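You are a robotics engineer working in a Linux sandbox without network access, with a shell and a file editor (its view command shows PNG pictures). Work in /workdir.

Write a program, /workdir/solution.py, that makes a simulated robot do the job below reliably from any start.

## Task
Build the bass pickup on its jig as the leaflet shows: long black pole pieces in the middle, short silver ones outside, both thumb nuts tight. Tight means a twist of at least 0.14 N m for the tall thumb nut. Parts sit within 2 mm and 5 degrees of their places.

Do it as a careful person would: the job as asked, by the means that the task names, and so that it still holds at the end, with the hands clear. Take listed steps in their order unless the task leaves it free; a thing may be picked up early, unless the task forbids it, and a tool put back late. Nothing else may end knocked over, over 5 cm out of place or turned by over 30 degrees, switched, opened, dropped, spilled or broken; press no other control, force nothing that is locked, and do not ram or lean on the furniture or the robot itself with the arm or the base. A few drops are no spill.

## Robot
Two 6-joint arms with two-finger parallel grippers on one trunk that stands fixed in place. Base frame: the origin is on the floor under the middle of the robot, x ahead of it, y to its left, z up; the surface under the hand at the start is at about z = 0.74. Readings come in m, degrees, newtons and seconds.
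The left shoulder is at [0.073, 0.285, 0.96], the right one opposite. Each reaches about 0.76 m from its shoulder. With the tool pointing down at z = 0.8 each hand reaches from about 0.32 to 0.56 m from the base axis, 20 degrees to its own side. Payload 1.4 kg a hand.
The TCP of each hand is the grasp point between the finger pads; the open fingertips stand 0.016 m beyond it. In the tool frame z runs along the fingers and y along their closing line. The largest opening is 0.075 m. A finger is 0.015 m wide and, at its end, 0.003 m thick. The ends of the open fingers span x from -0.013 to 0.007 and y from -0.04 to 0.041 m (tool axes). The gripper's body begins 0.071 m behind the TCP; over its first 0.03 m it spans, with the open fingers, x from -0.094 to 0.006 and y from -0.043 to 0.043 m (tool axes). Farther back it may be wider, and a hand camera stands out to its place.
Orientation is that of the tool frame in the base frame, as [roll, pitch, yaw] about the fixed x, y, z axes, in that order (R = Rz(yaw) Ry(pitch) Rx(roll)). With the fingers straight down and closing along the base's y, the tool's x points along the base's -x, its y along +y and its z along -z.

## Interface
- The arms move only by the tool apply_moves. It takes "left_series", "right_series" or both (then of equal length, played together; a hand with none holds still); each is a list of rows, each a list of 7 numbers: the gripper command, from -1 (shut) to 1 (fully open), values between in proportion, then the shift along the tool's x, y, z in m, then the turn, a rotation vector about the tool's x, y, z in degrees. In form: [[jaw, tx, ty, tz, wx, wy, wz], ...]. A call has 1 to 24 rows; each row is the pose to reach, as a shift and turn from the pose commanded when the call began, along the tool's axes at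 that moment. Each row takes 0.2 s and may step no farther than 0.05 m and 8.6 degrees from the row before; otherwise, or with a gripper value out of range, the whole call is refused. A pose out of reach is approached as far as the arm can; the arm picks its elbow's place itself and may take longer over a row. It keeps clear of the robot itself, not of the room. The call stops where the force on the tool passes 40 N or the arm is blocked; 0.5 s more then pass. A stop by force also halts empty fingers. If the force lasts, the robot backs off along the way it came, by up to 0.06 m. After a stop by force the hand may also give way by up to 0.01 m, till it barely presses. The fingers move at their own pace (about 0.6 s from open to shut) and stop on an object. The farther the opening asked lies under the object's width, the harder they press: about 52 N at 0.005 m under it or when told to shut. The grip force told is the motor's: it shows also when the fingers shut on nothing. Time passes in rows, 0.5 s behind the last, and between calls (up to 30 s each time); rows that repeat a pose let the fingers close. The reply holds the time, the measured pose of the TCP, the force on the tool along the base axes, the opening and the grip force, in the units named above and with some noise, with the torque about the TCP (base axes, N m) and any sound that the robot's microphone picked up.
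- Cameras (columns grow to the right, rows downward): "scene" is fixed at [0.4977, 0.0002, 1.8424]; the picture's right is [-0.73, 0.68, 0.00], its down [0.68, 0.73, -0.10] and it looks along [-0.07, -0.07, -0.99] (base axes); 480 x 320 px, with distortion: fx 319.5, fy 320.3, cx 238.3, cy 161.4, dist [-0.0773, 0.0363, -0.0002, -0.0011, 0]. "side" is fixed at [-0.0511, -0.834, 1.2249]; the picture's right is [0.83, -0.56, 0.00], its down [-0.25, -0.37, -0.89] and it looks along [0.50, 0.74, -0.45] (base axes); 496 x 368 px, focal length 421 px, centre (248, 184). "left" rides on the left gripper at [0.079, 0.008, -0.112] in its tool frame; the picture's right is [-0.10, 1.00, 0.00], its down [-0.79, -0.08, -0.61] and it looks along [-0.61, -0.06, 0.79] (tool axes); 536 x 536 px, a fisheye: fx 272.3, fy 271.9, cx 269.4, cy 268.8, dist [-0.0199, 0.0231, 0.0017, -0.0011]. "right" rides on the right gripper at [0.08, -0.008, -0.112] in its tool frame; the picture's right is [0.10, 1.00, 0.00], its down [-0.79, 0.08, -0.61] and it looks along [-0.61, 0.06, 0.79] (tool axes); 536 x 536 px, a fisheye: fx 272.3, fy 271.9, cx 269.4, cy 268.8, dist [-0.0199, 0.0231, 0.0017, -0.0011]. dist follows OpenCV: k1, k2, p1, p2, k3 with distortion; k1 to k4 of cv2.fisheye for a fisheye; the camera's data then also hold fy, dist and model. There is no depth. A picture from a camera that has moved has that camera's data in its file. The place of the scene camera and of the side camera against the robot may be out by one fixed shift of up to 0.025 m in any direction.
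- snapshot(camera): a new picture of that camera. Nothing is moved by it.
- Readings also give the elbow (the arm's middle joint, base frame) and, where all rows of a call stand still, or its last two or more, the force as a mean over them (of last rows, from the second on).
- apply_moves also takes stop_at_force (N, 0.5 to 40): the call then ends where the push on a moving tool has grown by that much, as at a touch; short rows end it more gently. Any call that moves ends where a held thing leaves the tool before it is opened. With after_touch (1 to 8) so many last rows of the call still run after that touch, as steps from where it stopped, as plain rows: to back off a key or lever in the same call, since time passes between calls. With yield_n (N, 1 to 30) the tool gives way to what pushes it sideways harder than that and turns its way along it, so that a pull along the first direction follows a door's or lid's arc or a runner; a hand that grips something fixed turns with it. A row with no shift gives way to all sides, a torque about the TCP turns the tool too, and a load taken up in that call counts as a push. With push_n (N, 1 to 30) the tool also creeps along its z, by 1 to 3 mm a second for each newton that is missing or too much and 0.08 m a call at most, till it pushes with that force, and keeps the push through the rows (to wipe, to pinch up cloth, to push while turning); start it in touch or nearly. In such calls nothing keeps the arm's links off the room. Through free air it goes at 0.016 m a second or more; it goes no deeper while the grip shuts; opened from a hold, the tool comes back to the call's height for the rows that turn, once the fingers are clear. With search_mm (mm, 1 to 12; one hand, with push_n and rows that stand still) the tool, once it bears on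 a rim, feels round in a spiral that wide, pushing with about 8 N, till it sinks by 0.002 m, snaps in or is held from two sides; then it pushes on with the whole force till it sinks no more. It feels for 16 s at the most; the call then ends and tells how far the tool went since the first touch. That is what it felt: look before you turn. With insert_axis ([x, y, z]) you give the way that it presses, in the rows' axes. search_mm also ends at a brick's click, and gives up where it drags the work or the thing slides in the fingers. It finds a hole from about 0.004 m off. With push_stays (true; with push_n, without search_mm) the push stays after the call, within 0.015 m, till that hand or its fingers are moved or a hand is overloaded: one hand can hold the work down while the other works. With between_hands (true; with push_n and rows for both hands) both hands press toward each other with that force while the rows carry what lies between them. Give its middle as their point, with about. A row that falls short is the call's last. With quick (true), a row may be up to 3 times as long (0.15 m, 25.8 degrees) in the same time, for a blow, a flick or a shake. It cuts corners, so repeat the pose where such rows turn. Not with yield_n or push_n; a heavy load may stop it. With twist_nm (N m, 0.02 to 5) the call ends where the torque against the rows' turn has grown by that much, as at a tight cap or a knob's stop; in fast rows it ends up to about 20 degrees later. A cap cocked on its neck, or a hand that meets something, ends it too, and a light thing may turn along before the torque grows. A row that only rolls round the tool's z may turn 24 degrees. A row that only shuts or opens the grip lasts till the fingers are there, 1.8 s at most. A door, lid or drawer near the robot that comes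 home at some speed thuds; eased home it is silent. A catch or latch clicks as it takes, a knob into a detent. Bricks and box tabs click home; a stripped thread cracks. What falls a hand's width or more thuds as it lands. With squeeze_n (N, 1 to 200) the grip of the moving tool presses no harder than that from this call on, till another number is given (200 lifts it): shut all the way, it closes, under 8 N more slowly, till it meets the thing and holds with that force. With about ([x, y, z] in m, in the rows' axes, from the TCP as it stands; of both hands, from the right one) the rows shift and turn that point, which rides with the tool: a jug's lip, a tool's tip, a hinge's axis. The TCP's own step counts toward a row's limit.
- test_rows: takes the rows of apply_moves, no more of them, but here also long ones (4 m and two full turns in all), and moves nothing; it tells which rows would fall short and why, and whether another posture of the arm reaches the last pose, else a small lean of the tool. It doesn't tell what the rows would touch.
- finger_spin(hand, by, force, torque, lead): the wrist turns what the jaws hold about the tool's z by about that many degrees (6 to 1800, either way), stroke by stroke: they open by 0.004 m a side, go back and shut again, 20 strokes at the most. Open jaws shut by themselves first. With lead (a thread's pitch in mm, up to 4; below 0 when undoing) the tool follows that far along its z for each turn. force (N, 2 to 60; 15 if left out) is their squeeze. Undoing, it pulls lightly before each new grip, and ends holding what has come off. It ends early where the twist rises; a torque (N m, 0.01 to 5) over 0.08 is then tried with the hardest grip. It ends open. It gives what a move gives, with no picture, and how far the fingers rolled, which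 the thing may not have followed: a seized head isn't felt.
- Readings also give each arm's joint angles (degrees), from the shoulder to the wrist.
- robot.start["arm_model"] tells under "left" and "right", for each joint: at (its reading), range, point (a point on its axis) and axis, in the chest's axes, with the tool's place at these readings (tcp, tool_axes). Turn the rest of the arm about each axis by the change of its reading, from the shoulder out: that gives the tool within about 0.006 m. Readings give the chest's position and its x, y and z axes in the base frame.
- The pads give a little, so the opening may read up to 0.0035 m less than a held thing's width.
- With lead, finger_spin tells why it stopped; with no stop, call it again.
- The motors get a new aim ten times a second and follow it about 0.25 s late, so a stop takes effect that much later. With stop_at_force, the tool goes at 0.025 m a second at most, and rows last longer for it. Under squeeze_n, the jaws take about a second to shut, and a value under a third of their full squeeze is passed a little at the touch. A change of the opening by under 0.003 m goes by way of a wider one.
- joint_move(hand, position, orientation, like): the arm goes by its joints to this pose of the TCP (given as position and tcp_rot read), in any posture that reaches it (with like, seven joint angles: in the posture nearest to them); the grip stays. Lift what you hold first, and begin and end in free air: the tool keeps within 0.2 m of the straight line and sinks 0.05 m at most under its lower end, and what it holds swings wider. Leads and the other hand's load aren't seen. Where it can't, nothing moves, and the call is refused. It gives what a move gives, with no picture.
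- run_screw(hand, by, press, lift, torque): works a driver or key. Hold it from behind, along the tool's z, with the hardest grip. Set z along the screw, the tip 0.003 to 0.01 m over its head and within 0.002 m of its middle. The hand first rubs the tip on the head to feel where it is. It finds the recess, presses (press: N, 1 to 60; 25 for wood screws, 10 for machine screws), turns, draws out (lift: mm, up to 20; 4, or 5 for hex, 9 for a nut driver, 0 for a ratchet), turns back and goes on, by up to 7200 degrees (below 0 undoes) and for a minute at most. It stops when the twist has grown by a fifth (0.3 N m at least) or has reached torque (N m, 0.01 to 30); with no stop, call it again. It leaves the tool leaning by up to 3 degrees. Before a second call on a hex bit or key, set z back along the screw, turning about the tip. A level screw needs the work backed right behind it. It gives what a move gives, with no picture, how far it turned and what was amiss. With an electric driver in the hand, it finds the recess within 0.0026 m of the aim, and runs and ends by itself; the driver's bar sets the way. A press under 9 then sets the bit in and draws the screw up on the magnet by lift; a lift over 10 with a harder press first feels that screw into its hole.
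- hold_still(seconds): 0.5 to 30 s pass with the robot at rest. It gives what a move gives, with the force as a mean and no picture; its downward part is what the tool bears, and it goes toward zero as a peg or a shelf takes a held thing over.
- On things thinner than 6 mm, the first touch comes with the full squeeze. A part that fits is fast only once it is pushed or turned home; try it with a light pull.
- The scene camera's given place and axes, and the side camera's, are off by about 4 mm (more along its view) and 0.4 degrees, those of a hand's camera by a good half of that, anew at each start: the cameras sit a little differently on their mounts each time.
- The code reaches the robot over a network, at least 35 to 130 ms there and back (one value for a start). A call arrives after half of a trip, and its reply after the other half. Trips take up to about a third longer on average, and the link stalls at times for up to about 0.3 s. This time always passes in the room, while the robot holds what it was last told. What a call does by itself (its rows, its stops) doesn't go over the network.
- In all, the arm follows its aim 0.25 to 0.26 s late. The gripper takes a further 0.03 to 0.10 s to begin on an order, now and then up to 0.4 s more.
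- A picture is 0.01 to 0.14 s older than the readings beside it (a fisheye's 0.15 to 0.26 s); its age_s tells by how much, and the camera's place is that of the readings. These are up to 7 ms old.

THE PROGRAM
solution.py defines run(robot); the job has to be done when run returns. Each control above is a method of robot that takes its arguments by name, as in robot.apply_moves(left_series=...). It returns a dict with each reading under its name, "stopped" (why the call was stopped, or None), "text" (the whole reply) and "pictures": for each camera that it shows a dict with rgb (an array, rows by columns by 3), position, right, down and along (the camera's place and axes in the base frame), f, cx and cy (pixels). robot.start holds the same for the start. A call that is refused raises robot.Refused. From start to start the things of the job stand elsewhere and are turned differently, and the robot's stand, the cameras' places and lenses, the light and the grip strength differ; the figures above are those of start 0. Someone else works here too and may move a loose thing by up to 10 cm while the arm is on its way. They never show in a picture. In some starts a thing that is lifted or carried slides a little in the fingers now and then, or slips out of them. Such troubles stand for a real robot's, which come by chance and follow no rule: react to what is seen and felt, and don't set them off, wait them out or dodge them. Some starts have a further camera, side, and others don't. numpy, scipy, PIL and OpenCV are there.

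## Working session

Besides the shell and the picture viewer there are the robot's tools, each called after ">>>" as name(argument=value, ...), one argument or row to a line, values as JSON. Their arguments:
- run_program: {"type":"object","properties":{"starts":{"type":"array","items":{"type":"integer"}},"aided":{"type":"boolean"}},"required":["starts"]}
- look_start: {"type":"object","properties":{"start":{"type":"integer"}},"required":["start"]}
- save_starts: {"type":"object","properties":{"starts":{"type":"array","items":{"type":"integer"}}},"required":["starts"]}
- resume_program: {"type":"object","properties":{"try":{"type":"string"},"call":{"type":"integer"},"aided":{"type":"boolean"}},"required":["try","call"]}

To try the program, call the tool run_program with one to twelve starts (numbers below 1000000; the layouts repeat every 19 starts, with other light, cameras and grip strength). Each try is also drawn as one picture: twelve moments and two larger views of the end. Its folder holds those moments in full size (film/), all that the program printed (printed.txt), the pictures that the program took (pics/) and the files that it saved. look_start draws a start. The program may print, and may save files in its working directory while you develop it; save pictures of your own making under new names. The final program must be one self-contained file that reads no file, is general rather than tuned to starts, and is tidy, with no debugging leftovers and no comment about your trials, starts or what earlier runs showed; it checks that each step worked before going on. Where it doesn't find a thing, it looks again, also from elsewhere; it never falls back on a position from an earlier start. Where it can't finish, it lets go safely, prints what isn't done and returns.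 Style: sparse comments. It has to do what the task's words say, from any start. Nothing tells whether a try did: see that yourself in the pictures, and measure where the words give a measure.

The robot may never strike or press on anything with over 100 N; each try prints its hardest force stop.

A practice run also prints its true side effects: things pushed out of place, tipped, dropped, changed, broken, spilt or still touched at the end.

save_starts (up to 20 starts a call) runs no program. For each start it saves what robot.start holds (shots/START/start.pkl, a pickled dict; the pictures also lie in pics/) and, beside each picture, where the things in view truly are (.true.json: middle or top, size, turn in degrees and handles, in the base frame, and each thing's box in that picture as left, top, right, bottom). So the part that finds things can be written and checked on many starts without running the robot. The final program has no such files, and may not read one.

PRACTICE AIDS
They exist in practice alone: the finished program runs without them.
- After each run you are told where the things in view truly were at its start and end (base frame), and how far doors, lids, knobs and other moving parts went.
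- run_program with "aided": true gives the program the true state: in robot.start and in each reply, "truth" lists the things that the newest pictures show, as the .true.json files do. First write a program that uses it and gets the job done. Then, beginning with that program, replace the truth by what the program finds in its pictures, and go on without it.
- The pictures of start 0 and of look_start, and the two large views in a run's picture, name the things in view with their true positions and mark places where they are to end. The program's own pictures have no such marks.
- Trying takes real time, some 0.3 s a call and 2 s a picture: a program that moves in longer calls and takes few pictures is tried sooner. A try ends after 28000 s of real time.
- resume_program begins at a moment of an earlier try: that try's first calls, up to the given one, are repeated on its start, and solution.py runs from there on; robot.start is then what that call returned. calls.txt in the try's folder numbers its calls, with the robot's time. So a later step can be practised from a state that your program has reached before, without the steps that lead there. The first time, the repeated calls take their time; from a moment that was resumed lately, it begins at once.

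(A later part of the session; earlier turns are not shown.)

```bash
        margin = arm.margin(tools).min(0)
        low = high = len(yaws) // 2
        while high - low < 18:
            ahead, behind = margin[low - 1], margin[high + 1]
            if max(ahead, behind) < 3:
                break
            low, high = (low - 1, high) if ahead > behind else (low, high + 1)
        return yaws[low], yaws[high]

    def wind(self, arm, tool, start, end, step=7.5):
        """Turns the held nut clockwise. Tells whether the twist has risen to that of a tight nut."""
        rows = np.array([arm.angles(tool(yaw, -2)) for yaw in np.linspace(start, end, int((start - end) / step) + 2)])
        rate = np.gradient(rows, axis=0)
        rows += 0.6 * arm.drag(np.sign(rate) * (np.abs(rate) > 0.02 * step))
        stopped = arm.send([*rows[1:], rows[-1]], 0.0, twist_nm=TIGHT)
        trace("wind", stopped, "lag", rows[-1] - arm.q, arm.reply[arm.name + "_moment"], arm.width * 1e3)
        return stopped is not None and "left the tool" not in stopped

    def screw(self, arm, nut, seat, goal):
        hold, height = arm.hold, [seat.entry - 3]

        def tool(yaw, above=0.0):
            return raised(self.jig.T @ seat.T @ place(yaw=yaw), height[0] + above) @ hold.G

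        def heading():
            return low + wrap(yaw_of(inv(self.jig.T @ seat.T) @ arm.T @ inv(hold.G)) - low - 60) + 60

        low, high = self.stroke_range(arm, seat, hold, yaw_of(inv(seat.T) @ goal))
        trace("strokes", low, high)
        stops = 0
        for stroke in range(60):
            start = heading()
            stops = stops + 1 if self.wind(arm, tool, start, low, 3 if stops else 7.5) else 0
            height[0] = max(0.0, height[0] - THREAD * (start - heading()) / 360)
            trace("turned", start - heading(), height[0])
            arm.play([arm.angles(tool(heading(), 1))] * 4, 0.036)
            arm.held = None
            arm.go(*[tool(yaw, 1) for yaw in np.linspace(heading(), high, 10)[1:]])
            if stroke % 3 == 0 or stops:
                nut.put(self.jig.pose @ seat.T @ place(z=height[0]), spread(0.3, 1.5 if stroke else 2.5, 0.7, 0.1), self.jig)
                quality = self.world.observe(self.look_at_seat(arm, seat), nut)
                seen = (inv(seat.T) @ nut.local)[2, 3] / MM
                height[0] += 0.6 * (seen - height[0])
                trace("nut", quality, seen)
                if quality < 0.25 and stroke == 0:
                    break
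            if stops >= 2 and height[0] < 2:
                self.probe(arm, tool, high)
                arm.line(raised(arm.T, 35), speed=0.3)
                nut.seat = seat
                return
            arm.settle(tool(high, 0.5), (1.5, 1.5, 1.2, 3, 3, 9), 2)
            arm.play([arm.sent] * 4, 0.0)
        arm.line(raised(arm.T, 35), speed=0.3)
        self.lose(nut, nut.centre)
        raise Mishap("the nut does not go down its stud")

    def probe(self, *a):
        pass

    # ---- the whole

    def choose(self, seat):
        """A part for the seat and a way for it, with the place where it is laid down if it needs a new grip."""
        goal, options = raised(self.base(seat).T @ seat.T, seat.low), []
        planners = [(thing, Planner(self.world, self.arms, thing)) for thing in self.find(seat.kind)]
        for thing, planner in planners:
            way = planner.direct(thing.T, goal)
            if way:
                options.append((way.cost, thing, way, None))
        for thing, planner in planners:
            staged = min([option[0] for option in options] + [9]) > 4.5 and planner.staged(thing.T, goal)
            if staged:
                options.append((staged[0] + 2.5, thing, *staged[1:]))
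        if not options:
            self.lose(planners[0][0], planners[0][0].centre)
            raise Mishap("no " + seat.kind + " can be taken")
        return min(options, key=lambda option: option[0])[1:]

    def advance(self, seat):
        """Brings a part into the seat, or to a better place for that."""
        thing, way, via = self.choose(seat)
        trace("way", thing, way.take, way.put, via is not None and (via[:2, 3], yaw_of(via)))
        self.pick(thing, way.take)
        if via is not None:
            return self.lay_down(way.put, via @ way.put.like)
        arm, goal = way.put.arm, seat.T @ way.put.like
        self.insert(arm, seat, goal)
        if seat.kind == "nut":
            return self.screw(arm, thing, seat, goal)
        self.release(arm, way.put.opening)
        self.confirm(arm, thing, seat, goal)

    def recover(self):
        """Leaves both hands empty and above the things."""
        for arm in self.arms:
            if arm.held and not self.fits(arm, arm.hold):
                self.lose(arm.held, arm.T[:3, 3])
                arm.held = None
            if arm.T[2, 3] < TRAVEL - 0.02:
                arm.line(raised(arm.T, 30), speed=0.3)
            if arm.held:
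                planner = Planner(self.world, [arm], arm.held)
                places, cost = planner.free_places()
                grip = Grip(0, arm, arm.hold, None, min(arm.width + 0.012, 0.075))
                places = (places[:, None] @ planner.likes).reshape(-1, 4, 4)
                cost = np.repeat(cost, len(planner.likes)) + effort(arm, places @ arm.hold.G)
                self.lay_down(grip, places[np.argmin(cost + 3 * np.linalg.norm(places[:, :3, 3] - arm.T[:3, 3], axis=1))])

    def fill(self, seat):
        for attempt in range(12):
            try:
                self.recover()
                self.advance(seat)
            except Mishap as mishap:
                print("trying again:", mishap)
                trace("MISHAP", mishap)
            if any(thing.seat is seat for thing in self.world.things):
                return
        raise Failure("the " + seat.kind + " could not be put in")
E
python3 - <<'E'
p='/workdir/src/e_arm.py';s=open(p).read()
s=s.replace('''    def angles(self, T):
        """The joint readings at which the tool truly is at T."""
        q = inverse(self.side, inv(self.base) @ T)
''','''    def ideal(self, T):
        return inverse(self.side, inv(self.base) @ T)

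    def angles(self, T):
        """The joint readings at which the tool truly is at T."""
        q = self.ideal(T)
''').replace("q = inverse(self.side, inv(self.base) @ T) - self.error[:6]","q = self.ideal(T) - self.error[:6]")
open(p,'w').write(s)
p='/workdir/dev/aid.py';s=open(p).read()
s=s.replace('''Grip.__repr__ = lambda g: '<%s w%.0f p%d y%d o%.0f c%.2f>' % (g.arm.name, g.style.width, g.pitch, g.yaw, g.opening * 1e3, g.cost)''',
'''Grip.__repr__ = lambda g: '<%s w%.0f@%d p%.0f y%.0f o%.0f c%.1f>' % (g.arm.name, g.hold.style.width, g.hold.style.at[0], np.arcsin(-g.hold.G[2, 0]) / DEG, yaw_of(g.like), g.opening * 1e3, g.cost)''')
s=s.replace("        if o is ROUND: return ('g', 'ROUND')\n","")
open(p,'w').write(s)
E
cat > dev/x4.py <<'E'
def probe(job, arm, tool, high):
    if start_number() % 2: return
    arm.settle(tool(high, 0.5), (1.5, 1.5, 1.2, 3, 3, 9), 2); arm.play([arm.sent] * 4, 0.0); y0 = yaw_of(arm.T)
    for a in range(2, 31, 2):
        q = arm.angles(tool(high - a, 0)); r = arm.send([q] * 3)
        trace('probe', a, wrap(y0 - yaw_of(arm.T)), q - arm.q, arm.reply[arm.name + '_moment'], arm.width * 1e3)
        if r: break
    arm.play([arm.q] * 4, 0.036)
Job.probe = probe
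@guarded
def run(robot):
    job = Job(robot); QUIET[0] = True
    job.survey(); QUIET[0] = False; trace('surveyed', job.world.things); keep_layout(job)
    for i, seat in enumerate(SEATS):
        checkpoint(job, i); job.fill(seat); trace('DONE', i, seat.kind)
    for arm in job.arms: job.park(arm)
E
cd dev; ./mk.sh x4.py; cp ../runs/014_start13/layout.pkl lay/13.pkl; (python3 s2.py 0 2 3 5 7 > /tmp/sa.txt 2>&1 &  python3 s2.py 8 9 10 16 17 > /tmp/sb.txt 2>&1; wait); cat /tmp/sa.txt /tmp/sb.txt | grep -E "TRUTH|COUNT|Error|line"
```

```text
  found bar(204,327,21.4,174,11.3) 0.51 -0.37367743 0.0045575052
COUNT 0 {} [leaflet(754,-143,131.8,-96,70.9)] 51
TRUTH coil [0.34, 0.265, 0.746] 0 150.4
COUNT 2 {'coil': 1} [leaflet(764,-85,131.8,-100,69.3)] 45
COUNT 3 {} [leaflet(790,254,132.3,-92,69.7)] 37
COUNT 5 {} [leaflet(732,33,130.6,-88,69.7)] 63
TRUTH coil [0.718, 0.471, 0.746] 0 527.4
COUNT 7 {'coil': 1} [leaflet(697,182,133.5,-98,68.8)] 56
TRUTH bar [0.621, 0.228, 0.757] 15 9000.0
COUNT 8 {'bar': 1} [leaflet(793,-114,134.9,-81,69.3)] 49
TRUTH long pole [0.525, -0.196, 0.754] 0 176.6
COUNT 9 {} [leaflet(754,107,132.7,-86,69.5)] 34
TRUTH coil [0.341, -0.009, 0.747] 0 301.9
TRUTH shell [0.57, -0.156, 0.751] 0 4.1
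COUNT 10 {'coil': 1} [leaflet(761,139,132.9,-87,69.4)] 59
TRUTH plate [0.636, 0.289, 0.763] 21 9000.0
COUNT 16 {'plate': 1} [leaflet(745,83,132.4,-89,69.7)] 71
TRUTH plate [0.599, 0.046, 0.753] 8 4.3
TRUTH spacer [0.437, 0.157, 0.757] 0 4.8
TRUTH spacer [0.437, 0.092, 0.757] 0 4.6
TRUTH coil [0.412, 0.238, 0.746] 0 4.9
TRUTH shell [0.565, -0.391, 0.751] 0 4.2
COUNT 17 {'nut': 1} [leaflet(719,-192,132.7,-90,69.7)] 58
```

```bash
cd /workdir; ls; ls dev dev/src; wc -l dev/src/*.py dev/*.py; cat dev/mk.sh
```

```text
__pycache__
dev
kin_check.py
mont.py
pics
runs
shots
solution.py
src
src_old
start0
tab.py
v
dev:
aid.py
base.py
brief.sh
cal.py
d1.py
e1.py
e2.py
e3.py
e4.py
e5.py
e6.py
e7.py
fake.py
jigposes.pkl
jigposes2.pkl
lay
lay.py
layouts.pkl
lib0.py
mk.sh
o1.py
o10.py
o2.py
o3.py
o4.py
o5.py
o6.py
o7.py
o8.py
o9.py
ov.py
p1.py
p2.py
p3.py
p4.py
p5.py
p6.py
p7.py
p8.py
rep.py
s1.py
s2.py
s3.py
s4.py
s5.py
s6.py
s7.py
s8.py
s9.py
sall.sh
shapes_p.py
vis.py
x1.py
x2.py
x3.py
x4.py
   80 dev/aid.py
   33 dev/base.py
   32 dev/cal.py
   21 dev/d1.py
   16 dev/e1.py
   24 dev/e2.py
   15 dev/e3.py
   19 dev/e4.py
   20 dev/e5.py
   23 dev/e6.py
   21 dev/e7.py
   36 dev/fake.py
   10 dev/lay.py
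   71 dev/lib0.py
   11 dev/o1.py
   41 dev/o10.py
   17 dev/o2.py
    9 dev/o3.py
   11 dev/o4.py
   13 dev/o5.py
   15 dev/o6.py
   40 dev/o7.py
    6 dev/o8.py
   18 dev/o9.py
   17 dev/ov.py
    9 dev/p1.py
   17 dev/p2.py
   39 dev/p3.py
   29 dev/p4.py
   21 dev/p5.py
   32 dev/p6.py
   23 dev/p7.py
   10 dev/p8.py
   24 dev/rep.py
   16 dev/s1.py
   12 dev/s2.py
    7 dev/s3.py
   36 dev/s4.py
   30 dev/s5.py
   16 dev/s6.py
   11 dev/s7.py
   10 dev/s8.py
   22 dev/s9.py
   52 dev/shapes_p.py
   20 dev/vis.py
   15 dev/x1.py
   24 dev/x2.py
  126 dev/x3.py
   16 dev/x4.py
 1236 total
#!/bin/bash
cd /workdir; cat src/*.py dev/aid.py dev/$1 > solution.py; python3 -m py_compile solution.pyls: cannot access 'dev/src': No such file or directory
wc: 'dev/src/*.py': No such file or directory
```

```bash
cd /workdir/dev; cat src/a_geom.py src/b_shape.py
```

```text
cat: src/a_geom.py: No such file or directory
cat: src/b_shape.py: No such file or directory
```

```bash
cd /workdir; wc -l src/*.py; cat src/a_geom.py src/b_shape.py
```

```text
  110 src/a_geom.py
  205 src/b_shape.py
  251 src/c_view.py
  178 src/d_world.py
  249 src/e_arm.py
  187 src/f_plan.py
  171 src/g_find.py
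  162 src/h_job.py
  344 src/i_job.py
 1857 total
"""Builds the two-coil bass pickup on its jig."""
import collections
import contextlib
import itertools

import cv2
import numpy as np
from scipy import fft, ndimage
from scipy.spatial import ConvexHull
from scipy.spatial.transform import Rotation

cv2.setNumThreads(1)
MM = 0.001
DEG = np.pi / 180
TABLE = 0.74
UP = np.array([0.0, 0.0, 1.0])
UNITS = np.array([MM] * 3 + [DEG] * 3)
SIDE = {"left": -1, "right": 1}


# ---------------------------------------------------------------- frames

def turn(vector):
    return cv2.Rodrigues(np.asarray(vector, float))[0]


def turn_of(R):
    return Rotation.from_matrix(R[:3, :3]).as_rotvec()


def rot(axis, degrees):
    return turn(np.eye(3)["xyz".index(axis)] * degrees * DEG)


def frame(p=(0, 0, 0), R=None):
    T = np.eye(4)
    T[:3, 3] = p
    if R is not None:
        T[:3, :3] = R
    return T


def inv(T):
    R = T[:3, :3].T
    return frame(-R @ T[:3, 3], R)


def apply(T, points):
    return np.asarray(points, float) @ T[:3, :3].T + T[:3, 3]


def twist(x):
    return frame(x[:3], turn(x[3:]))


def untwist(T):
    return np.r_[T[:3, 3], turn_of(T)]


def adjoint(T):
    A = np.zeros((6, 6))
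    A[:3, :3] = A[3:, 3:] = T[:3, :3]
    A[:3, 3:] = np.cross(T[:3, 3], T[:3, :3].T).T
    return A


def shifted(T, by):
    return frame(T[:3, 3] + by, T[:3, :3])


def raised(T, mm):
    return shifted(T, UP * mm * MM)


def place(x=0.0, y=0.0, z=0.0, yaw=0.0):
    """A level frame from mm and degrees."""
    return frame(np.array([x, y, z]) * MM, rot("z", yaw))


def levelled(T, z):
    return frame((*T[:2, 3], z), rot("z", yaw_of(T)))


def yaw_of(T):
    return np.arctan2(T[1, 0], T[0, 0]) / DEG


def tilt_of(T):
    return np.arccos(np.clip(T[2, 2], -1, 1)) / DEG


def wrap(degrees, period=360):
    return (degrees + period / 2) % period - period / 2


def norm(v):
    return float(np.linalg.norm(v))


def unit(v):
    return v / (np.linalg.norm(v, axis=-1, keepdims=True) + 1e-12)


def sigmas(*values):
    """Covariance of a pose from six standard deviations in mm and degrees."""
    return np.diag((np.array(values, float) * UNITS) ** 2)


def spread(xy, z, tilt, yaw):
    return sigmas(xy, xy, z, tilt, tilt, yaw)
# ---------------------------------------------------------------- shapes

class Slab:
    """An upright prism with rounded corners and round holes, given in mm."""

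    def __init__(self, length, width, corner, bottom, top, at=(0, 0), holes=(), rims="tb", flanked=True):
        self.half = np.array([length, width]) * MM / 2
        self.r = min(corner * MM, *self.half)
        self.z0, self.z1 = bottom * MM, top * MM
        self.at = np.array(at, float) * MM
        self.holes = [(np.array(h[:2]) * MM, h[2] * MM / 2) for h in holes]
        self.rims, self.flanked = rims, flanked

    def distance(self, xy, holes=True):
        q = np.abs(xy - self.at) - (self.half - self.r)
        d = np.hypot(np.maximum(q[..., 0], 0), np.maximum(q[..., 1], 0))
        d += np.minimum(np.maximum(q[..., 0], q[..., 1]), 0) - self.r
        for c, r in self.holes if holes else ():
            d = np.maximum(d, r - np.hypot(xy[..., 0] - c[0], xy[..., 1] - c[1]))
        return d

    def outline(self, step):
        """Runs of points with their outward normals."""
        core = self.half - self.r
        for k, sign in itertools.product((0, 1), (1, -1)):
            count = int(round(2 * core[1 - k] / step))
            if count:
                n = np.eye(2)[k] * sign
                along = ((np.arange(count) + 0.5) / count * 2 - 1) * core[1 - k]
                yield self.at + n * self.half + np.outer(along, np.eye(2)[1 - k]), np.tile(n, (count, 1))
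        arcs = [(self.at + core * s, self.r, s, 1) for s in QUADRANTS if self.r > 0]
        arcs += [(c, r, s, -1) for c, r in self.holes for s in QUADRANTS]
        for c, r, s, out in arcs:
            count = max(2, int(round(r * np.pi / 2 / step * 1.5)))
            a = (np.arange(count) + 0.5) / count * np.pi / 2
            n = np.c_[np.cos(a), np.sin(a)] * s
            yield c + r * n, n * out

    def flanks(self, eye):
        """Upright edges that show from the eye."""
        core = self.half - self.r
        for s in QUADRANTS:
            c = self.at + core * s
            d = eye[:2] - c
            if self.r == 0:
                if (d * s).max() > 0:
                    yield c, s / np.sqrt(2)
            elif norm(d) > self.r:
                for side in (1, -1):
                    a = np.arctan2(d[1], d[0]) + side * np.arccos(self.r / norm(d))
                    n = np.array([np.cos(a), np.sin(a)])
                    if (n * s).min() >= 0:
                        yield c + self.r * n, n

    def blocks(self, points, eye, grow=0.0):
        d = eye - points
        d[np.abs(d) < 1e-9] = 1e-9
        a = (np.r_[self.at - self.half, self.z0] - grow - points) / d
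        b = (np.r_[self.at + self.half, self.z1] + grow - points) / d
        near = np.maximum(np.minimum(a, b).max(1), 0)
        far = np.minimum(np.maximum(a, b).min(1), 1)
        hit = near < far
        if hit.any():
            t = near[hit, None] + (far - near)[hit, None] * np.linspace(0.02, 0.98, 9)
            xy = points[hit, None, :2] + t[..., None] * d[hit, None, :2]
            hit[hit] = self.distance(xy).min(1) < grow
        return hit


QUADRANTS = [np.array(s, float) for s in itertools.product((1, -1), repeat=2)]


def disc(diameter, bottom, top, at=(0, 0), **more):
    return Slab(diameter, diameter, diameter, bottom, top, at, **more)


def mirrored(x, y):
    return sorted({(sx * x, sy * y) for sx in (1, -1) for sy in (1, -1)})


class Shape:
    """A part made of slabs: origin under its middle, x along it, z up."""

    def __init__(self, slabs, step=1.5):
        self.slabs, self.step = slabs, step * MM
        self.high = np.max([np.r_[s.at + s.half, s.z1] for s in slabs], 0)
        self.middle = np.array([0, 0, self.high[2] / 2])
        self.radius = norm(self.high - self.middle)
        rows = []
        for slab in slabs:
            for xy, n in slab.outline(self.step):
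                for rim, z, up in (("t", slab.z1, 1), ("b", slab.z0, -1)):
                    if rim not in slab.rims:
                        continue
                    keep = np.ones(len(xy), bool)
                    for other in slabs:
                        if other is not slab and other.z0 < z - up * 1e-5 < other.z1:
                            keep &= other.distance(xy + n * 1e-4, holes=False) > 0
                    one = np.ones(len(xy))
                    rows.append(np.c_[xy, z * one, n, 0 * one, up * one][keep])
        self.rims = np.vstack(rows)

    def edges(self, eye):
        """Points, tangents and outward directions of the edges that show from the eye."""
        p, n, up = self.rims[:, :3], self.rims[:, 3:6], self.rims[:, 6]
        facing = (((eye - p) * n).sum(1) > 0) | ((eye[2] - p[:, 2]) * up > 0)
        rows = [np.c_[p, np.cross(UP, n), n + np.outer(up, UP)][facing]]
        for slab in self.slabs:
            count = int((slab.z1 - slab.z0) / self.step * 1.5)
            if count > 1 and slab.flanked:
                z = slab.z0 + (np.arange(count) + 0.5) / count * (slab.z1 - slab.z0)
                for xy, out in slab.flanks(eye):
                    row = np.tile(np.r_[xy, 0, UP, out, 0], (count, 1))
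                    row[:, 2] = z
                    rows.append(row)
        rows = np.vstack(rows)
        rows = rows[~self.blocks(rows[:, :3] + rows[:, 6:9] * 0.12 * MM, eye)]
        return rows[:, :3], rows[:, 3:6], rows[:, 6:9]

    def blocks(self, points, eye, grow=0.0):
        hidden = np.zeros(len(points), bool)
        for slab in self.slabs:
            hidden |= slab.blocks(points, eye, grow)
        return hidden

    def clearance(self, points):
        """How far the points are from the part, if they come down from above."""
        above = np.min([np.maximum(s.distance(points[..., :2], holes=False), points[..., 2] - s.z1) for s in self.slabs], 0)
        return np.maximum(above, min(s.z0 for s in self.slabs) - 3 * MM - points[..., 2])


class Jaws:
    """The fingers and the gripper's body in the tool frame, as the hand's camera sees them."""
    middle, radius = np.zeros(3), 1.0

    def __init__(self, width):
        inner, tip, kink, corner = (6.5, 0, 15.2), (6.5, 2.6, 15.2), (6.5, 7.35, -11.45), (6.45, 20.2, -42)
        heel, back = (-10.84, -0.23, 8), (-54.9, 2.78, -40)
        waist = [kink, (6.5, 0, -11.45), (-22, 0, -11.45), (-15, 7.35, -11.45)]
        blocks = [waist + [inner, tip, heel, (-1, 0, 15.2), (-1, 1.5, 15.2)],
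                  waist + [corner, back, (6.5, 4, -56), (6.5, 27, -56), (-60, 0, -56), (-60, 20, -56)]]
        lines = [(tip, kink, 0.1, 0.9, 16), (kink, corner, 0.08, 0.85, 24), (inner, tip, 0.3, 0.7, 3),
                 (heel, back, 0.1, 0.8, 30)]
        self.hulls = [ConvexHull(np.array(list(itertools.product((-94, 6), (-47, 47), (-56, -200)))) * MM).equations]
        rows = []
        for side in (1, -1):
            def put(p):
                return (np.array(p, float) * MM + [0, width / 2, 0]) * [1, side, 1]
            for a, b, start, end, count in lines:
                a, b = put(a), put(b)
                rows.append(np.c_[a + np.outer(np.linspace(start, end, count), b - a), np.tile(unit(b - a), (count, 1))])
            self.hulls += [ConvexHull(put(block)).equations for block in blocks]
        self.rows = np.vstack(rows)

    def edges(self, eye):
        return self.rows[:, :3], self.rows[:, 3:], np.zeros((len(self.rows), 3))

    def blocks(self, points, eye, grow=0.0):
        hidden = np.zeros(len(points), bool)
        for planes in self.hulls:
            a, b = points @ planes[:, :3].T + planes[:, 3] - grow, planes[:, :3] @ eye + planes[:, 3] - grow
            t = a / np.where(np.abs(a - b) < 1e-12, 1e-12, a - b)
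            hidden |= np.where(a > 0, np.where(b > 0, 2, t), 0).max(1) < np.where(b > 0, t, 1).min(1)
        return hidden


# ---------------------------------------------------------------- the parts

def bores(places, diameter):
    return [(*p, diameter) for p in places]


STUDS, PINS = mirrored(60, 0), mirrored(39.5, 16)
INNER, OUTER = mirrored(9.5, 16), mirrored(28.5, 16)
RACK_HOLES = mirrored(15, 17) + mirrored(45, 17)
COIL_HOLES = bores(mirrored(9.5, 0) + mirrored(28.5, 0), 10)
JIG_TOP, STUD_TOP, PLATE_TOP, PIN_TOP = 20.0, 34.8, 1.6, 19.0


def pole(length):
    return Shape([disc(9.5, 1, length - 1, rims=""), disc(8.9, 0.6, length - 0.6)], 1.0)


SHAPES = {
    "jig": Shape([Slab(184.1, 79.8, 0, 2, JIG_TOP)] + [disc(4.8, JIG_TOP, STUD_TOP, p) for p in STUDS]
                 + [disc(6.8, JIG_TOP, 21.1, p, rims="t") for p in mirrored(82, 29.8)], 2.0),
    "tray": Shape([Slab(130, 170.4, 0, 0, 5.4)]
                  + [Slab(4.7, 21.7, 0, 5.4, 14, (x, 63.6)) for x in (-45, -20, 20, 45)]
                  + [Slab(5.7, w, 0, 5.4, 14, (x, y)) for x in (-25, 25) for y, w in ((20.6, 23.6), (-39.7, 49.8))], 2.5),
    "rack": Shape([Slab(121.8, 61.9, 4, 5, 12.1, holes=bores(RACK_HOLES, 10.6), rims="t"),
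                   Slab(121.8, 61.9, 0, 0, 5, rims="b")], 2.0),
    "leaflet": Shape([Slab(420, 281, 0, -60, 0, rims="t", flanked=False)], 6.0),
    "plate": Shape([Slab(98, 59, 4.2, 0, PLATE_TOP), Slab(137, 17.1, 6.1, 0, PLATE_TOP, holes=bores(STUDS, 5.5))]
                   + [disc(2.5, PLATE_TOP, PIN_TOP, p) for p in PINS]
                   + [Slab(6, 1.5, 0, PLATE_TOP, 4.8, p) for p in mirrored(19, 11.7)]),
    "spacer": Shape([Slab(48, 8, 0, 0, 5.9, holes=bores(mirrored(16, 0), 3.3))], 1.0),
    "bar": Shape([Slab(69, 21, 0, 0, 6)], 1.2),
    "coil": Shape([Slab(90, 20.7, 9.1, 11.4, 12.6, holes=COIL_HOLES + bores(mirrored(39.5, 0), 3.6), rims="t"),
                   Slab(88, 18.7, 9.1, 1.2, 11.4, holes=COIL_HOLES, rims=""), Slab(90, 20.7, 9.1, 0, 1.2, rims="b")]),
    "long pole": pole(28),
    "short pole": pole(25),
    "shell": Shape([Slab(98.1, 59.1, 4.2, 0, 21.5, holes=bores(INNER + OUTER, 10.4)),
                    Slab(137, 17.1, 6.2, 0, 3, holes=bores(STUDS, 5.5))]),
    "nut": Shape([disc(11.5, 0, 19), disc(20, 19, 28.5)], 1.2),
}
```

```bash
cd /workdir; cat src/c_view.py src/d_world.py
```

```text
# ---------------------------------------------------------------- pictures

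class View:
    """A picture with its lens; T is the camera's pose in the room."""

    def __init__(self, picture):
        self.rgb = np.asarray(picture["rgb"], np.float32)
        self.focal = np.array([picture["f"], picture.get("fy", picture["f"])])
        self.centre = np.array([picture["cx"], picture["cy"]])
        self.dist = np.r_[picture.get("dist", []), np.zeros(5)]
        self.fisheye = picture.get("model") == "fisheye"
        u, _, vt = np.linalg.svd(np.array([picture["right"], picture["down"], picture["along"]], float).T)
        self.T = frame(picture["position"], u @ vt)
        self.slopes = {}

    def lens(self, p):
        x, y, z, k = p[..., 0], p[..., 1], p[..., 2], self.dist
        if self.fisheye:
            r = np.hypot(x, y) + 1e-12
            a = np.arctan2(r, z)
            s = a * a
            scale = a * (1 + s * (k[0] + s * (k[1] + s * (k[2] + s * k[3])))) / r
            return np.stack([x * scale, y * scale], -1) * self.focal + self.centre
        z = np.maximum(z, 1e-3)
        x, y = x / z, y / z
        s = x * x + y * y
        scale = 1 + s * (k[0] + s * (k[1] + s * k[4]))
        u = x * scale + 2 * k[2] * x * y + k[3] * (s + 2 * x * x)
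        v = y * scale + 2 * k[3] * x * y + k[2] * (s + 2 * y * y)
        return np.stack([u, v], -1) * self.focal + self.centre

    def rays(self, uv):
        x = (uv - self.centre) / self.focal
        a = np.linalg.norm(x, axis=-1, keepdims=True)
        return np.concatenate([unit(x) * np.sin(a), np.cos(a)], -1)

    def within(self, uv, border=4):
        rows, cols = self.rgb.shape[:2]
        ok = (uv >= border).all(-1) & (uv[..., 0] < cols - 1 - border) & (uv[..., 1] < rows - 1 - border)
        if self.fisheye:
            ok &= np.linalg.norm(uv - self.centre, axis=-1) < 1.1 * self.focal[0] - border
        return ok

    def sample(self, uv, image=None, how=cv2.INTER_CUBIC):
        image = self.rgb if image is None else image
        return cv2.remap(image, np.ascontiguousarray(uv, np.float32), None, how, borderMode=cv2.BORDER_REPLICATE)

    def slope(self, blur):
        """The colour gradient's tensor, scaled so that all clear edges count alike."""
        if blur not in self.slopes:
            image = cv2.GaussianBlur(np.sqrt(self.rgb + 8), (0, 0), blur)
            gx, gy = (cv2.Sobel(image, -1, *d, ksize=1) for d in ((1, 0), (0, 1)))
            xx, xy, yy = (cv2.transform(a * b, np.ones((1, 3))) for a, b in ((gx, gx), (gx, gy), (gy, gy)))
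            self.slopes[blur] = np.dstack([xx, xy, yy]) / (xx + yy + (0.9 / blur) ** 2)[..., None]
        return self.slopes[blur]


class Outline:
    """The edge points of a shape that a picture can show, in the shape's own frame."""

    def __init__(self, view, shape, pose, screens=()):
        """pose takes the shape to the camera; screens are (shape, pose in the camera) that may hide it."""
        self.view = view
        p, t, out = shape.edges(inv(pose)[:3, 3])
        probe = apply(pose, p + out * 0.12 * MM)
        keep = view.within(view.lens(probe))
        for other, T in screens:
            back = inv(T)
            keep[keep] = ~other.blocks(apply(back, probe[keep]), back[:3, 3], 0.8 * MM * isinstance(other, Jaws))
        self.p, self.t = p[keep], t[keep]

    def project(self, pose):
        """Pixels, their normals, and how the pixels move with a twist of the shape."""
        p, e = apply(pose, self.p), 1e-5
        uv = self.view.lens(p)
        by_shift = np.stack([self.view.lens(p + e * pose[:3, k]) - uv for k in range(3)], -1) / e
        by_turn = np.cross(self.p[:, None, :], by_shift)
        t = unit(np.einsum("nij,nj->ni", by_shift, self.t))
        return uv, np.c_[t[:, 1], -t[:, 0]], np.concatenate([by_shift, by_turn], -1)

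    def reach(self, pose, cov):
        """How many pixels the edges may be off."""
        J = self.project(pose)[2]
        return np.sqrt(np.einsum("nia,ab,nib->", J, cov, J) / len(J))

    def search(self, pose, cov, tries):
        """The pose within cov whose edges lie best on the picture's, by narrowing random search."""
        uv, n, J = self.project(pose)
        pick = RNG.permutation(len(uv))[:220]
        uv, n, J = uv[pick], n[pick], J[pick]
        weights = np.c_[n[:, 0] ** 2, 2 * n[:, 0] * n[:, 1], n[:, 1] ** 2].astype(np.float32)
        root = np.linalg.cholesky(cov)
        J = J @ root
        reach, axes = np.linalg.eigh(np.einsum("nia,nib->ab", J, J) / len(uv))
        reach = np.sqrt(np.maximum(reach, 1e-9))
        J = (J @ axes).reshape(-1, 6).T.astype(np.float32)
        x = RNG.normal(size=(tries, 6)) * 1.2
        x[0] = 0
        for blur in (3.0, 3.0, 2.0, 2.0, 1.2, 1.2, 1.2):
            if blur > 1.2 and reach[-1] < blur:
                continue
            at = uv.astype(np.float32) + (x.astype(np.float32) @ J).reshape(len(x), -1, 2)
            score = np.einsum("hnk,nk->h", self.view.sample(at, self.view.slope(blur), cv2.INTER_LINEAR), weights)
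            score = score / len(uv) - 0.004 * (x ** 2).sum(1)
            best = x[np.argsort(-score)[:int(tries / 100 * blur)]]
            noise = RNG.normal(size=(tries // 3, 6)) * np.minimum(0.5 * blur / reach, 0.6)
            x = np.vstack([best, best[RNG.integers(len(best), size=len(noise))] + noise])
        return pose @ twist(root @ axes @ x[0])

    def profiles(self, uv, n, reach):
        """Offsets along the normals and the sharp edges' strength at each."""
        s = np.arange(-reach - 0.5, reach + 0.51, 0.25)
        line = uv[:, None] + s[None, :, None] * n[:, None]
        t = np.c_[-n[:, 1], n[:, 0]][:, None]
        colour = sum(self.view.sample(line + k * t) for k in (-0.8, 0, 0.8)) / 3
        step = np.linalg.norm(colour[:, 4:] - colour[:, :-4], axis=-1)
        return s[2:-2], step / np.sqrt(colour[:, 2:-2].mean(-1).clip(0) + 30)

    def peaks(self, uv, n, reach):
        s, g = self.profiles(uv, n, reach)
        a, b, c = g[:, :-2], g[:, 1:-1], g[:, 2:]
        top = (b > a) & (b >= c)
        where = s[1:-1] + 0.125 * (a - c) / np.where(top, a - 2 * b + c, -1)
        strength = np.where(top, b * b / (b * b + 1.0), 0) * (b / (g.max(1, keepdims=True) + 1e-6)) ** 0.5
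        order = np.argsort(-strength, 1)[:, :3]
        return np.take_along_axis(where, order, 1), np.take_along_axis(strength, order, 1)

    def refine(self, pose, prior, cov, widths):
        """Draws the edges onto the picture's. Gives the pose, its covariance and each point's weight."""
        uv, n, J = self.project(pose)
        J = np.einsum("ni,nia->na", n, J)
        where, strength = self.peaks(uv, n, 2 * widths[0])
        info, offset, x = np.linalg.inv(cov), untwist(inv(prior) @ pose), np.zeros(6)
        rows = np.arange(len(uv))
        for width in np.repeat(widths, 2):
            w = strength * np.exp(-0.5 * ((where - (J @ x)[:, None]) / width) ** 2)
            k = w.argmax(1)
            w, target = w[rows, k], where[rows, k]
            A = J.T * w / EDGE_NOISE ** 2
            x = np.linalg.solve(A @ J + info, A @ target - info @ offset)
        self.weight, self.miss = w, target - J @ x
        return pose @ twist(x), np.linalg.inv(A @ J + info), w


EDGE_NOISE = 1.0
RNG = np.random.default_rng(0)


Match = collections.namedtuple("Match", "pose cov quality outline")


def fit(view, shape, prior, cov, screens=(), tries=1200, guess=None):
    """The shape's pose in the camera, its covariance, and the share of its edges that were found."""
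    pose = prior if guess is None else guess
    for stage in range(4):
        outline = Outline(view, shape, pose, screens)
        if len(outline.p) < 12:
            return Match(prior, cov, 0.0, outline)
        if stage < 2:
            reach = outline.reach(pose, cov)
            if reach > (1.0, 6.0)[stage]:
                pose = outline.search(pose, cov * (1, 3 / reach)[stage] ** 2, int(tries * np.clip(reach / 5, 0.4, 4)))
        else:
            pose, after, weight = outline.refine(pose, prior, cov, ((2, 1.4, 1, 0.7, 0.5), (1, 0.7, 0.5, 0.4))[stage - 2])
    return Match(pose, after, float(weight.mean()), outline)


class Template:
    """The edges that a part shows from above when it rests in one way, for a search over the table."""

    def __init__(self, shape, rest, height, cell, yaws=(0, 180)):
        self.rest, self.z, self.cell = rest, height * MM, cell * MM
        p, t, _ = shape.edges(apply(inv(rest), UP * 5))
        p, t = apply(rest, p), t @ rest[:3, :3].T
        keep = (np.abs(t[:, 2]) < 0.5) & (np.abs(p[:, 2] - self.z) < 8 * MM)
        self.p = p[keep, :2] / self.cell
        way = np.exp(2j * np.arctan2(t[keep, 0], -t[keep, 1]))
        weight = 1 / (1 + 0.9 * (way * way.mean().conj()).real)
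        self.taps = way.conj() * weight / weight.sum()
        self.half = int(np.linalg.norm(self.p, axis=1).max()) + 2
        self.yaws = np.arange(*yaws, 1.7 / self.half / DEG)

    def field(self, view, mask, xs, ys):
        """The picture's edge directions on a grid at the template's height, and how well it shows each cell."""
        camera = view.camera().T
        grid = np.stack(np.broadcast_arrays(xs[:, None], ys, TABLE + self.z), -1)
        p = apply(inv(camera), grid).astype(np.float32)
        uv = view.lens(p)
        image = cv2.GaussianBlur(np.sqrt(view.sample(uv, how=cv2.INTER_LINEAR) + 8), (0, 0), 0.8)
        gx, gy = (cv2.Sobel(image, -1, *d, ksize=1) for d in ((0, 1), (1, 0)))
        xx, xy, yy = (cv2.transform(a * b, np.ones((1, 3))) for a, b in ((gx, gx), (gx, gy), (gy, gy)))
        near = 0.25 ** 2 / np.einsum("ijk,ijk->ij", p, p)
        weight = view.sample(uv, mask, cv2.INTER_LINEAR) * near ** 3 * ((camera[2, 3] - TABLE) / 0.25) ** 3
        return (xx - yy + 2j * xy) / (xx + yy + 0.15) * weight, weight

    def spots(self, views, masks, box, count, blur=0.7):
        """The best places within the box (x0, x1, y0, y1), as (score, frame)."""
        pad = self.half * self.cell
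        xs, ys = (np.arange(a - pad, b + pad + self.cell, self.cell) for a, b in (box[:2], box[2:]))
        size = fft.next_fast_len(len(xs)), fft.next_fast_len(len(ys))
        field, weight = np.zeros(size, np.complex64), np.full(size, 0.01, np.float32)
        for view, mask in zip(views, masks):
            camera = view.camera().T
            i, j = (np.flatnonzero(np.abs(axis - camera[k, 3]) < 1.3 * (camera[2, 3] - TABLE) + 0.05)
                    for k, axis in enumerate((xs, ys)))
            if min(len(i), len(j)) > 4:
                f, w = self.field(view, mask, xs[i], ys[j])
                field[i[0]:i[-1] + 1, j[0]:j[-1] + 1] += f
                weight[i[0]:i[-1] + 1, j[0]:j[-1] + 1] += w
        spectrum = ndimage.fourier_gaussian(fft.fft2(field / weight), blur)
        best, turned = np.full(size, -1, np.float32), np.zeros(size, np.float32)
        for yaw in self.yaws:
            kernel = np.zeros(size, np.complex64)
            i, j = np.round(self.p @ rot("z", yaw)[:2, :2].T).astype(int).T
            np.add.at(kernel, (-i, -j), self.taps * np.exp(-2j * yaw * DEG))
            score = fft.ifft2(spectrum * fft.fft2(kernel)).real
            turned[score > best] = yaw
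            best = np.maximum(best, score)
        inner = np.s_[self.half:len(xs) - self.half, self.half:len(ys) - self.half]
        best, turned, found = best[inner].copy(), turned[inner], []
        for _ in range(count):
            i, j = np.unravel_index(best.argmax(), best.shape)
            T = frame((xs[i + self.half], ys[j + self.half], TABLE), rot("z", turned[i, j]))
            found.append((float(best[i, j]), T @ self.rest))
            cv2.circle(best, (int(j), int(i)), max(6, self.half // 2), -1, -1)
        return found


def lying(radius, length, slope=0.0):
    """A round part on its side; the radius is that of its lower end."""
    T = frame(UP * radius * MM * np.cos(slope * DEG), rot("y", 90 - slope))
    return shifted(T, [-length * MM / 2, 0, 0])


def templates(kind, *rests):
    return kind, [Template(SHAPES[kind], *rest) for rest in rests]


TEMPLATES = dict([
    templates("jig", (place(), JIG_TOP, 3, (55, 125))),
    templates("leaflet", (frame(UP * 0.132, rot("x", 70)), 0, 5, (-125, -55))),
    templates("tray", (place(), 7, 3, (0, 360))),
    templates("rack", (place(), 12, 2.5)),
    templates("shell", (place(), 21.5, 2.5)),
    templates("plate", (place(), 3, 2.5)),
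    templates("coil", (place(), 12.6, 2)),
    templates("bar", (place(), 6, 2)),
    templates("spacer", (place(), 6, 1.5)),
    templates("nut", (place(), 28.5, 1.5, (0, 1)), (lying(5.75, 28.5, 12.6), 9, 2, (0, 360))),
    templates("long pole", (place(), 27.5, 1.5, (0, 1)), (lying(4.75, 28), 5, 1.5)),
    templates("short pole", (place(), 24.5, 1.5, (0, 1)), (lying(4.75, 25), 5, 1.5))])


# ---------------------------------------------------------------- what is known

STATES = 312
PICTURE_ERROR = spread(0.06, 0.06, 0.05, 0.04)


class Pose:
    """A frame, and how it changes with the errors of all that is estimated."""

    def __init__(self, T, H):
        self.T, self.H = T, H

    def __matmul__(self, other):
        if isinstance(other, Pose):
            return Pose(self.T @ other.T, adjoint(inv(other.T)) @ self.H + other.H)
        return Pose(self.T @ other, adjoint(inv(other)) @ self.H)

    def inv(self):
        return Pose(inv(self.T), -adjoint(self.T) @ self.H)


def known(T):
    return Pose(T, np.zeros((6, STATES)))


class World:
    """One Kalman filter over the arms' errors, the cameras' mounts and the things' poses."""

    def __init__(self):
        self.P = np.zeros((STATES, STATES))
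        self.owners, self.things, self.refuted, self.used = [], [], [], 0
        self.cameras = collections.deque(Frame(self, np.eye(4), np.zeros((6, 6))) for _ in range(16))
        self.free = [Thing(self) for _ in range(26)]

    def allot(self, owner, cov):
        at = slice(self.used, self.used + len(cov))
        self.used = at.stop
        self.P[at, at] = cov
        self.owners.append(owner)
        return at

    def cov(self, pose):
        return pose.H @ self.P @ pose.H.T

    def learn(self, pose, before, T, after):
        """The pose, so far known within before, is found to be T within after."""
        gain = np.linalg.solve(before, pose.H @ self.P).T
        change = gain @ untwist(inv(pose.T) @ T)
        self.P -= gain @ (before - after) @ gain.T
        self.P = (self.P + self.P.T) / 2
        for owner in self.owners:
            owner.correct(change[owner.at])

    def assume(self, pose, T, cov):
        before = self.cov(pose) + PICTURE_ERROR * 0.01
        gain = before @ np.linalg.inv(before + cov)
        self.learn(pose, before, pose.T @ twist(gain @ untwist(inv(pose.T) @ T)), before - gain @ before)

    def keep(self, view):
        """Makes a picture usable after its arm has moved on."""
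        camera = self.cameras[0]
        self.cameras.rotate()
        camera.put(view.camera(), 0.0)
        view.camera = lambda: camera.pose
        return view

    def add(self, kind, pose, cov, parent=None):
        thing = self.free.pop()
        thing.kind, thing.shape, thing.seat, thing.fresh = kind, SHAPES[kind], None, False
        thing.put(pose, cov, parent)
        self.things.append(thing)
        return thing

    def forget(self, thing):
        for child in [t for t in self.things if t.parent is thing]:
            self.forget(child)
        thing.put(known(np.eye(4)), 0.0)
        self.things.remove(thing)
        self.free.append(thing)

    @contextlib.contextmanager
    def supposing(self):
        """What is learnt within is unlearnt afterwards."""
        P, states = self.P.copy(), [dict(vars(owner)) for owner in self.owners]
        things, free = list(self.things), list(self.free)
        yield
        self.P, self.things, self.free = P, things, free
        for owner, state in zip(self.owners, states):
            vars(owner).update(state)

    def all(self, *kinds):
        return [t for t in self.things if t.kind in kinds]

    def screens(self, camera, thing, T):
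        """What may hide the thing at T in the camera."""
        back, centre = inv(camera.T), apply(T, thing.shape.middle)
        found = []
        for other in self.things:
            U = back @ other.T
            c = apply(U, other.shape.middle)
            if other is not thing and (
                    norm(unit(c) - unit(centre)) < 1.3 * (other.shape.radius / norm(c) + thing.shape.radius / norm(centre))):
                found.append((other.shape, U))
        return found

    def match(self, view, thing, slack=0.0, guess=None):
        seen = view.camera().inv() @ thing.pose
        before = self.cov(seen) + PICTURE_ERROR + slack
        screens = view.screens + self.screens(view.camera(), thing, seen.T)
        return seen, before, fit(view, thing.shape, seen.T, before, screens, guess=guess)

    def observe(self, view, thing, *slacks, least=0.35, gain=0.06, guess=None):
        """Corrects the estimate by the thing's edges; the slacks say how it may have moved. Gives the quality."""
        seen, before, best = self.match(view, thing, guess=guess)
        taken = None
        for slack in slacks:
            if best.quality < 0.72:
                wider = self.match(view, thing, slack)
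                if wider[2].quality > max(best.quality + gain, least):
                    (seen, before, best), taken = wider, slack
        if best.quality < least:
            return best.quality
        if taken is not None:
            thing.loosen(taken)
        if (np.abs(untwist(inv(seen.T) @ best.pose)) > np.array([3, 3, 3, 1.5, 1.5, 1.5]) * UNITS).any():
            self.learn(seen, before, best.pose, before)
            seen = view.camera().inv() @ thing.pose
            before = self.cov(seen) + PICTURE_ERROR
            pose, after, _ = best.outline.refine(best.pose, seen.T, before, (0.7, 0.5, 0.4))
            best = best._replace(pose=pose, cov=after)
        self.learn(seen, before, best.pose, best.cov)
        return best.quality


class Frame:
    """An estimated frame: in the room, in a hand or on another thing."""

    def __init__(self, world, T, cov):
        self.world, self.local, self.parent = world, T, None
        self.at = world.allot(self, cov)

    def correct(self, change):
        self.local = self.local @ twist(change)

    @property
    def pose(self):
        own = known(self.local)
        own.H[:, self.at] = np.eye(6)
        return self.parent.pose @ own if self.parent else own

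    @property
    def T(self):
        return self.parent.T @ self.local if self.parent else self.local

    def loosen(self, cov):
        self.world.P[self.at, self.at] += cov

    def put(self, pose, cov, parent=None):
        """From now on it is at this pose, give or take cov, and moves with its parent."""
        P = self.world.P
        pose = parent.pose.inv() @ pose if parent else pose
        across = pose.H @ P
        own = across @ pose.H.T + cov
        P[self.at], P[:, self.at] = across, across.T
        P[self.at, self.at] = own
        self.local, self.parent = pose.T, parent


class Thing(Frame):
    def __init__(self, world):
        super().__init__(world, np.eye(4), np.zeros((6, 6)))
        self.kind = self.shape = self.seat = self.fresh = None

    @property
    def centre(self):
        return apply(self.T, self.shape.middle)
```

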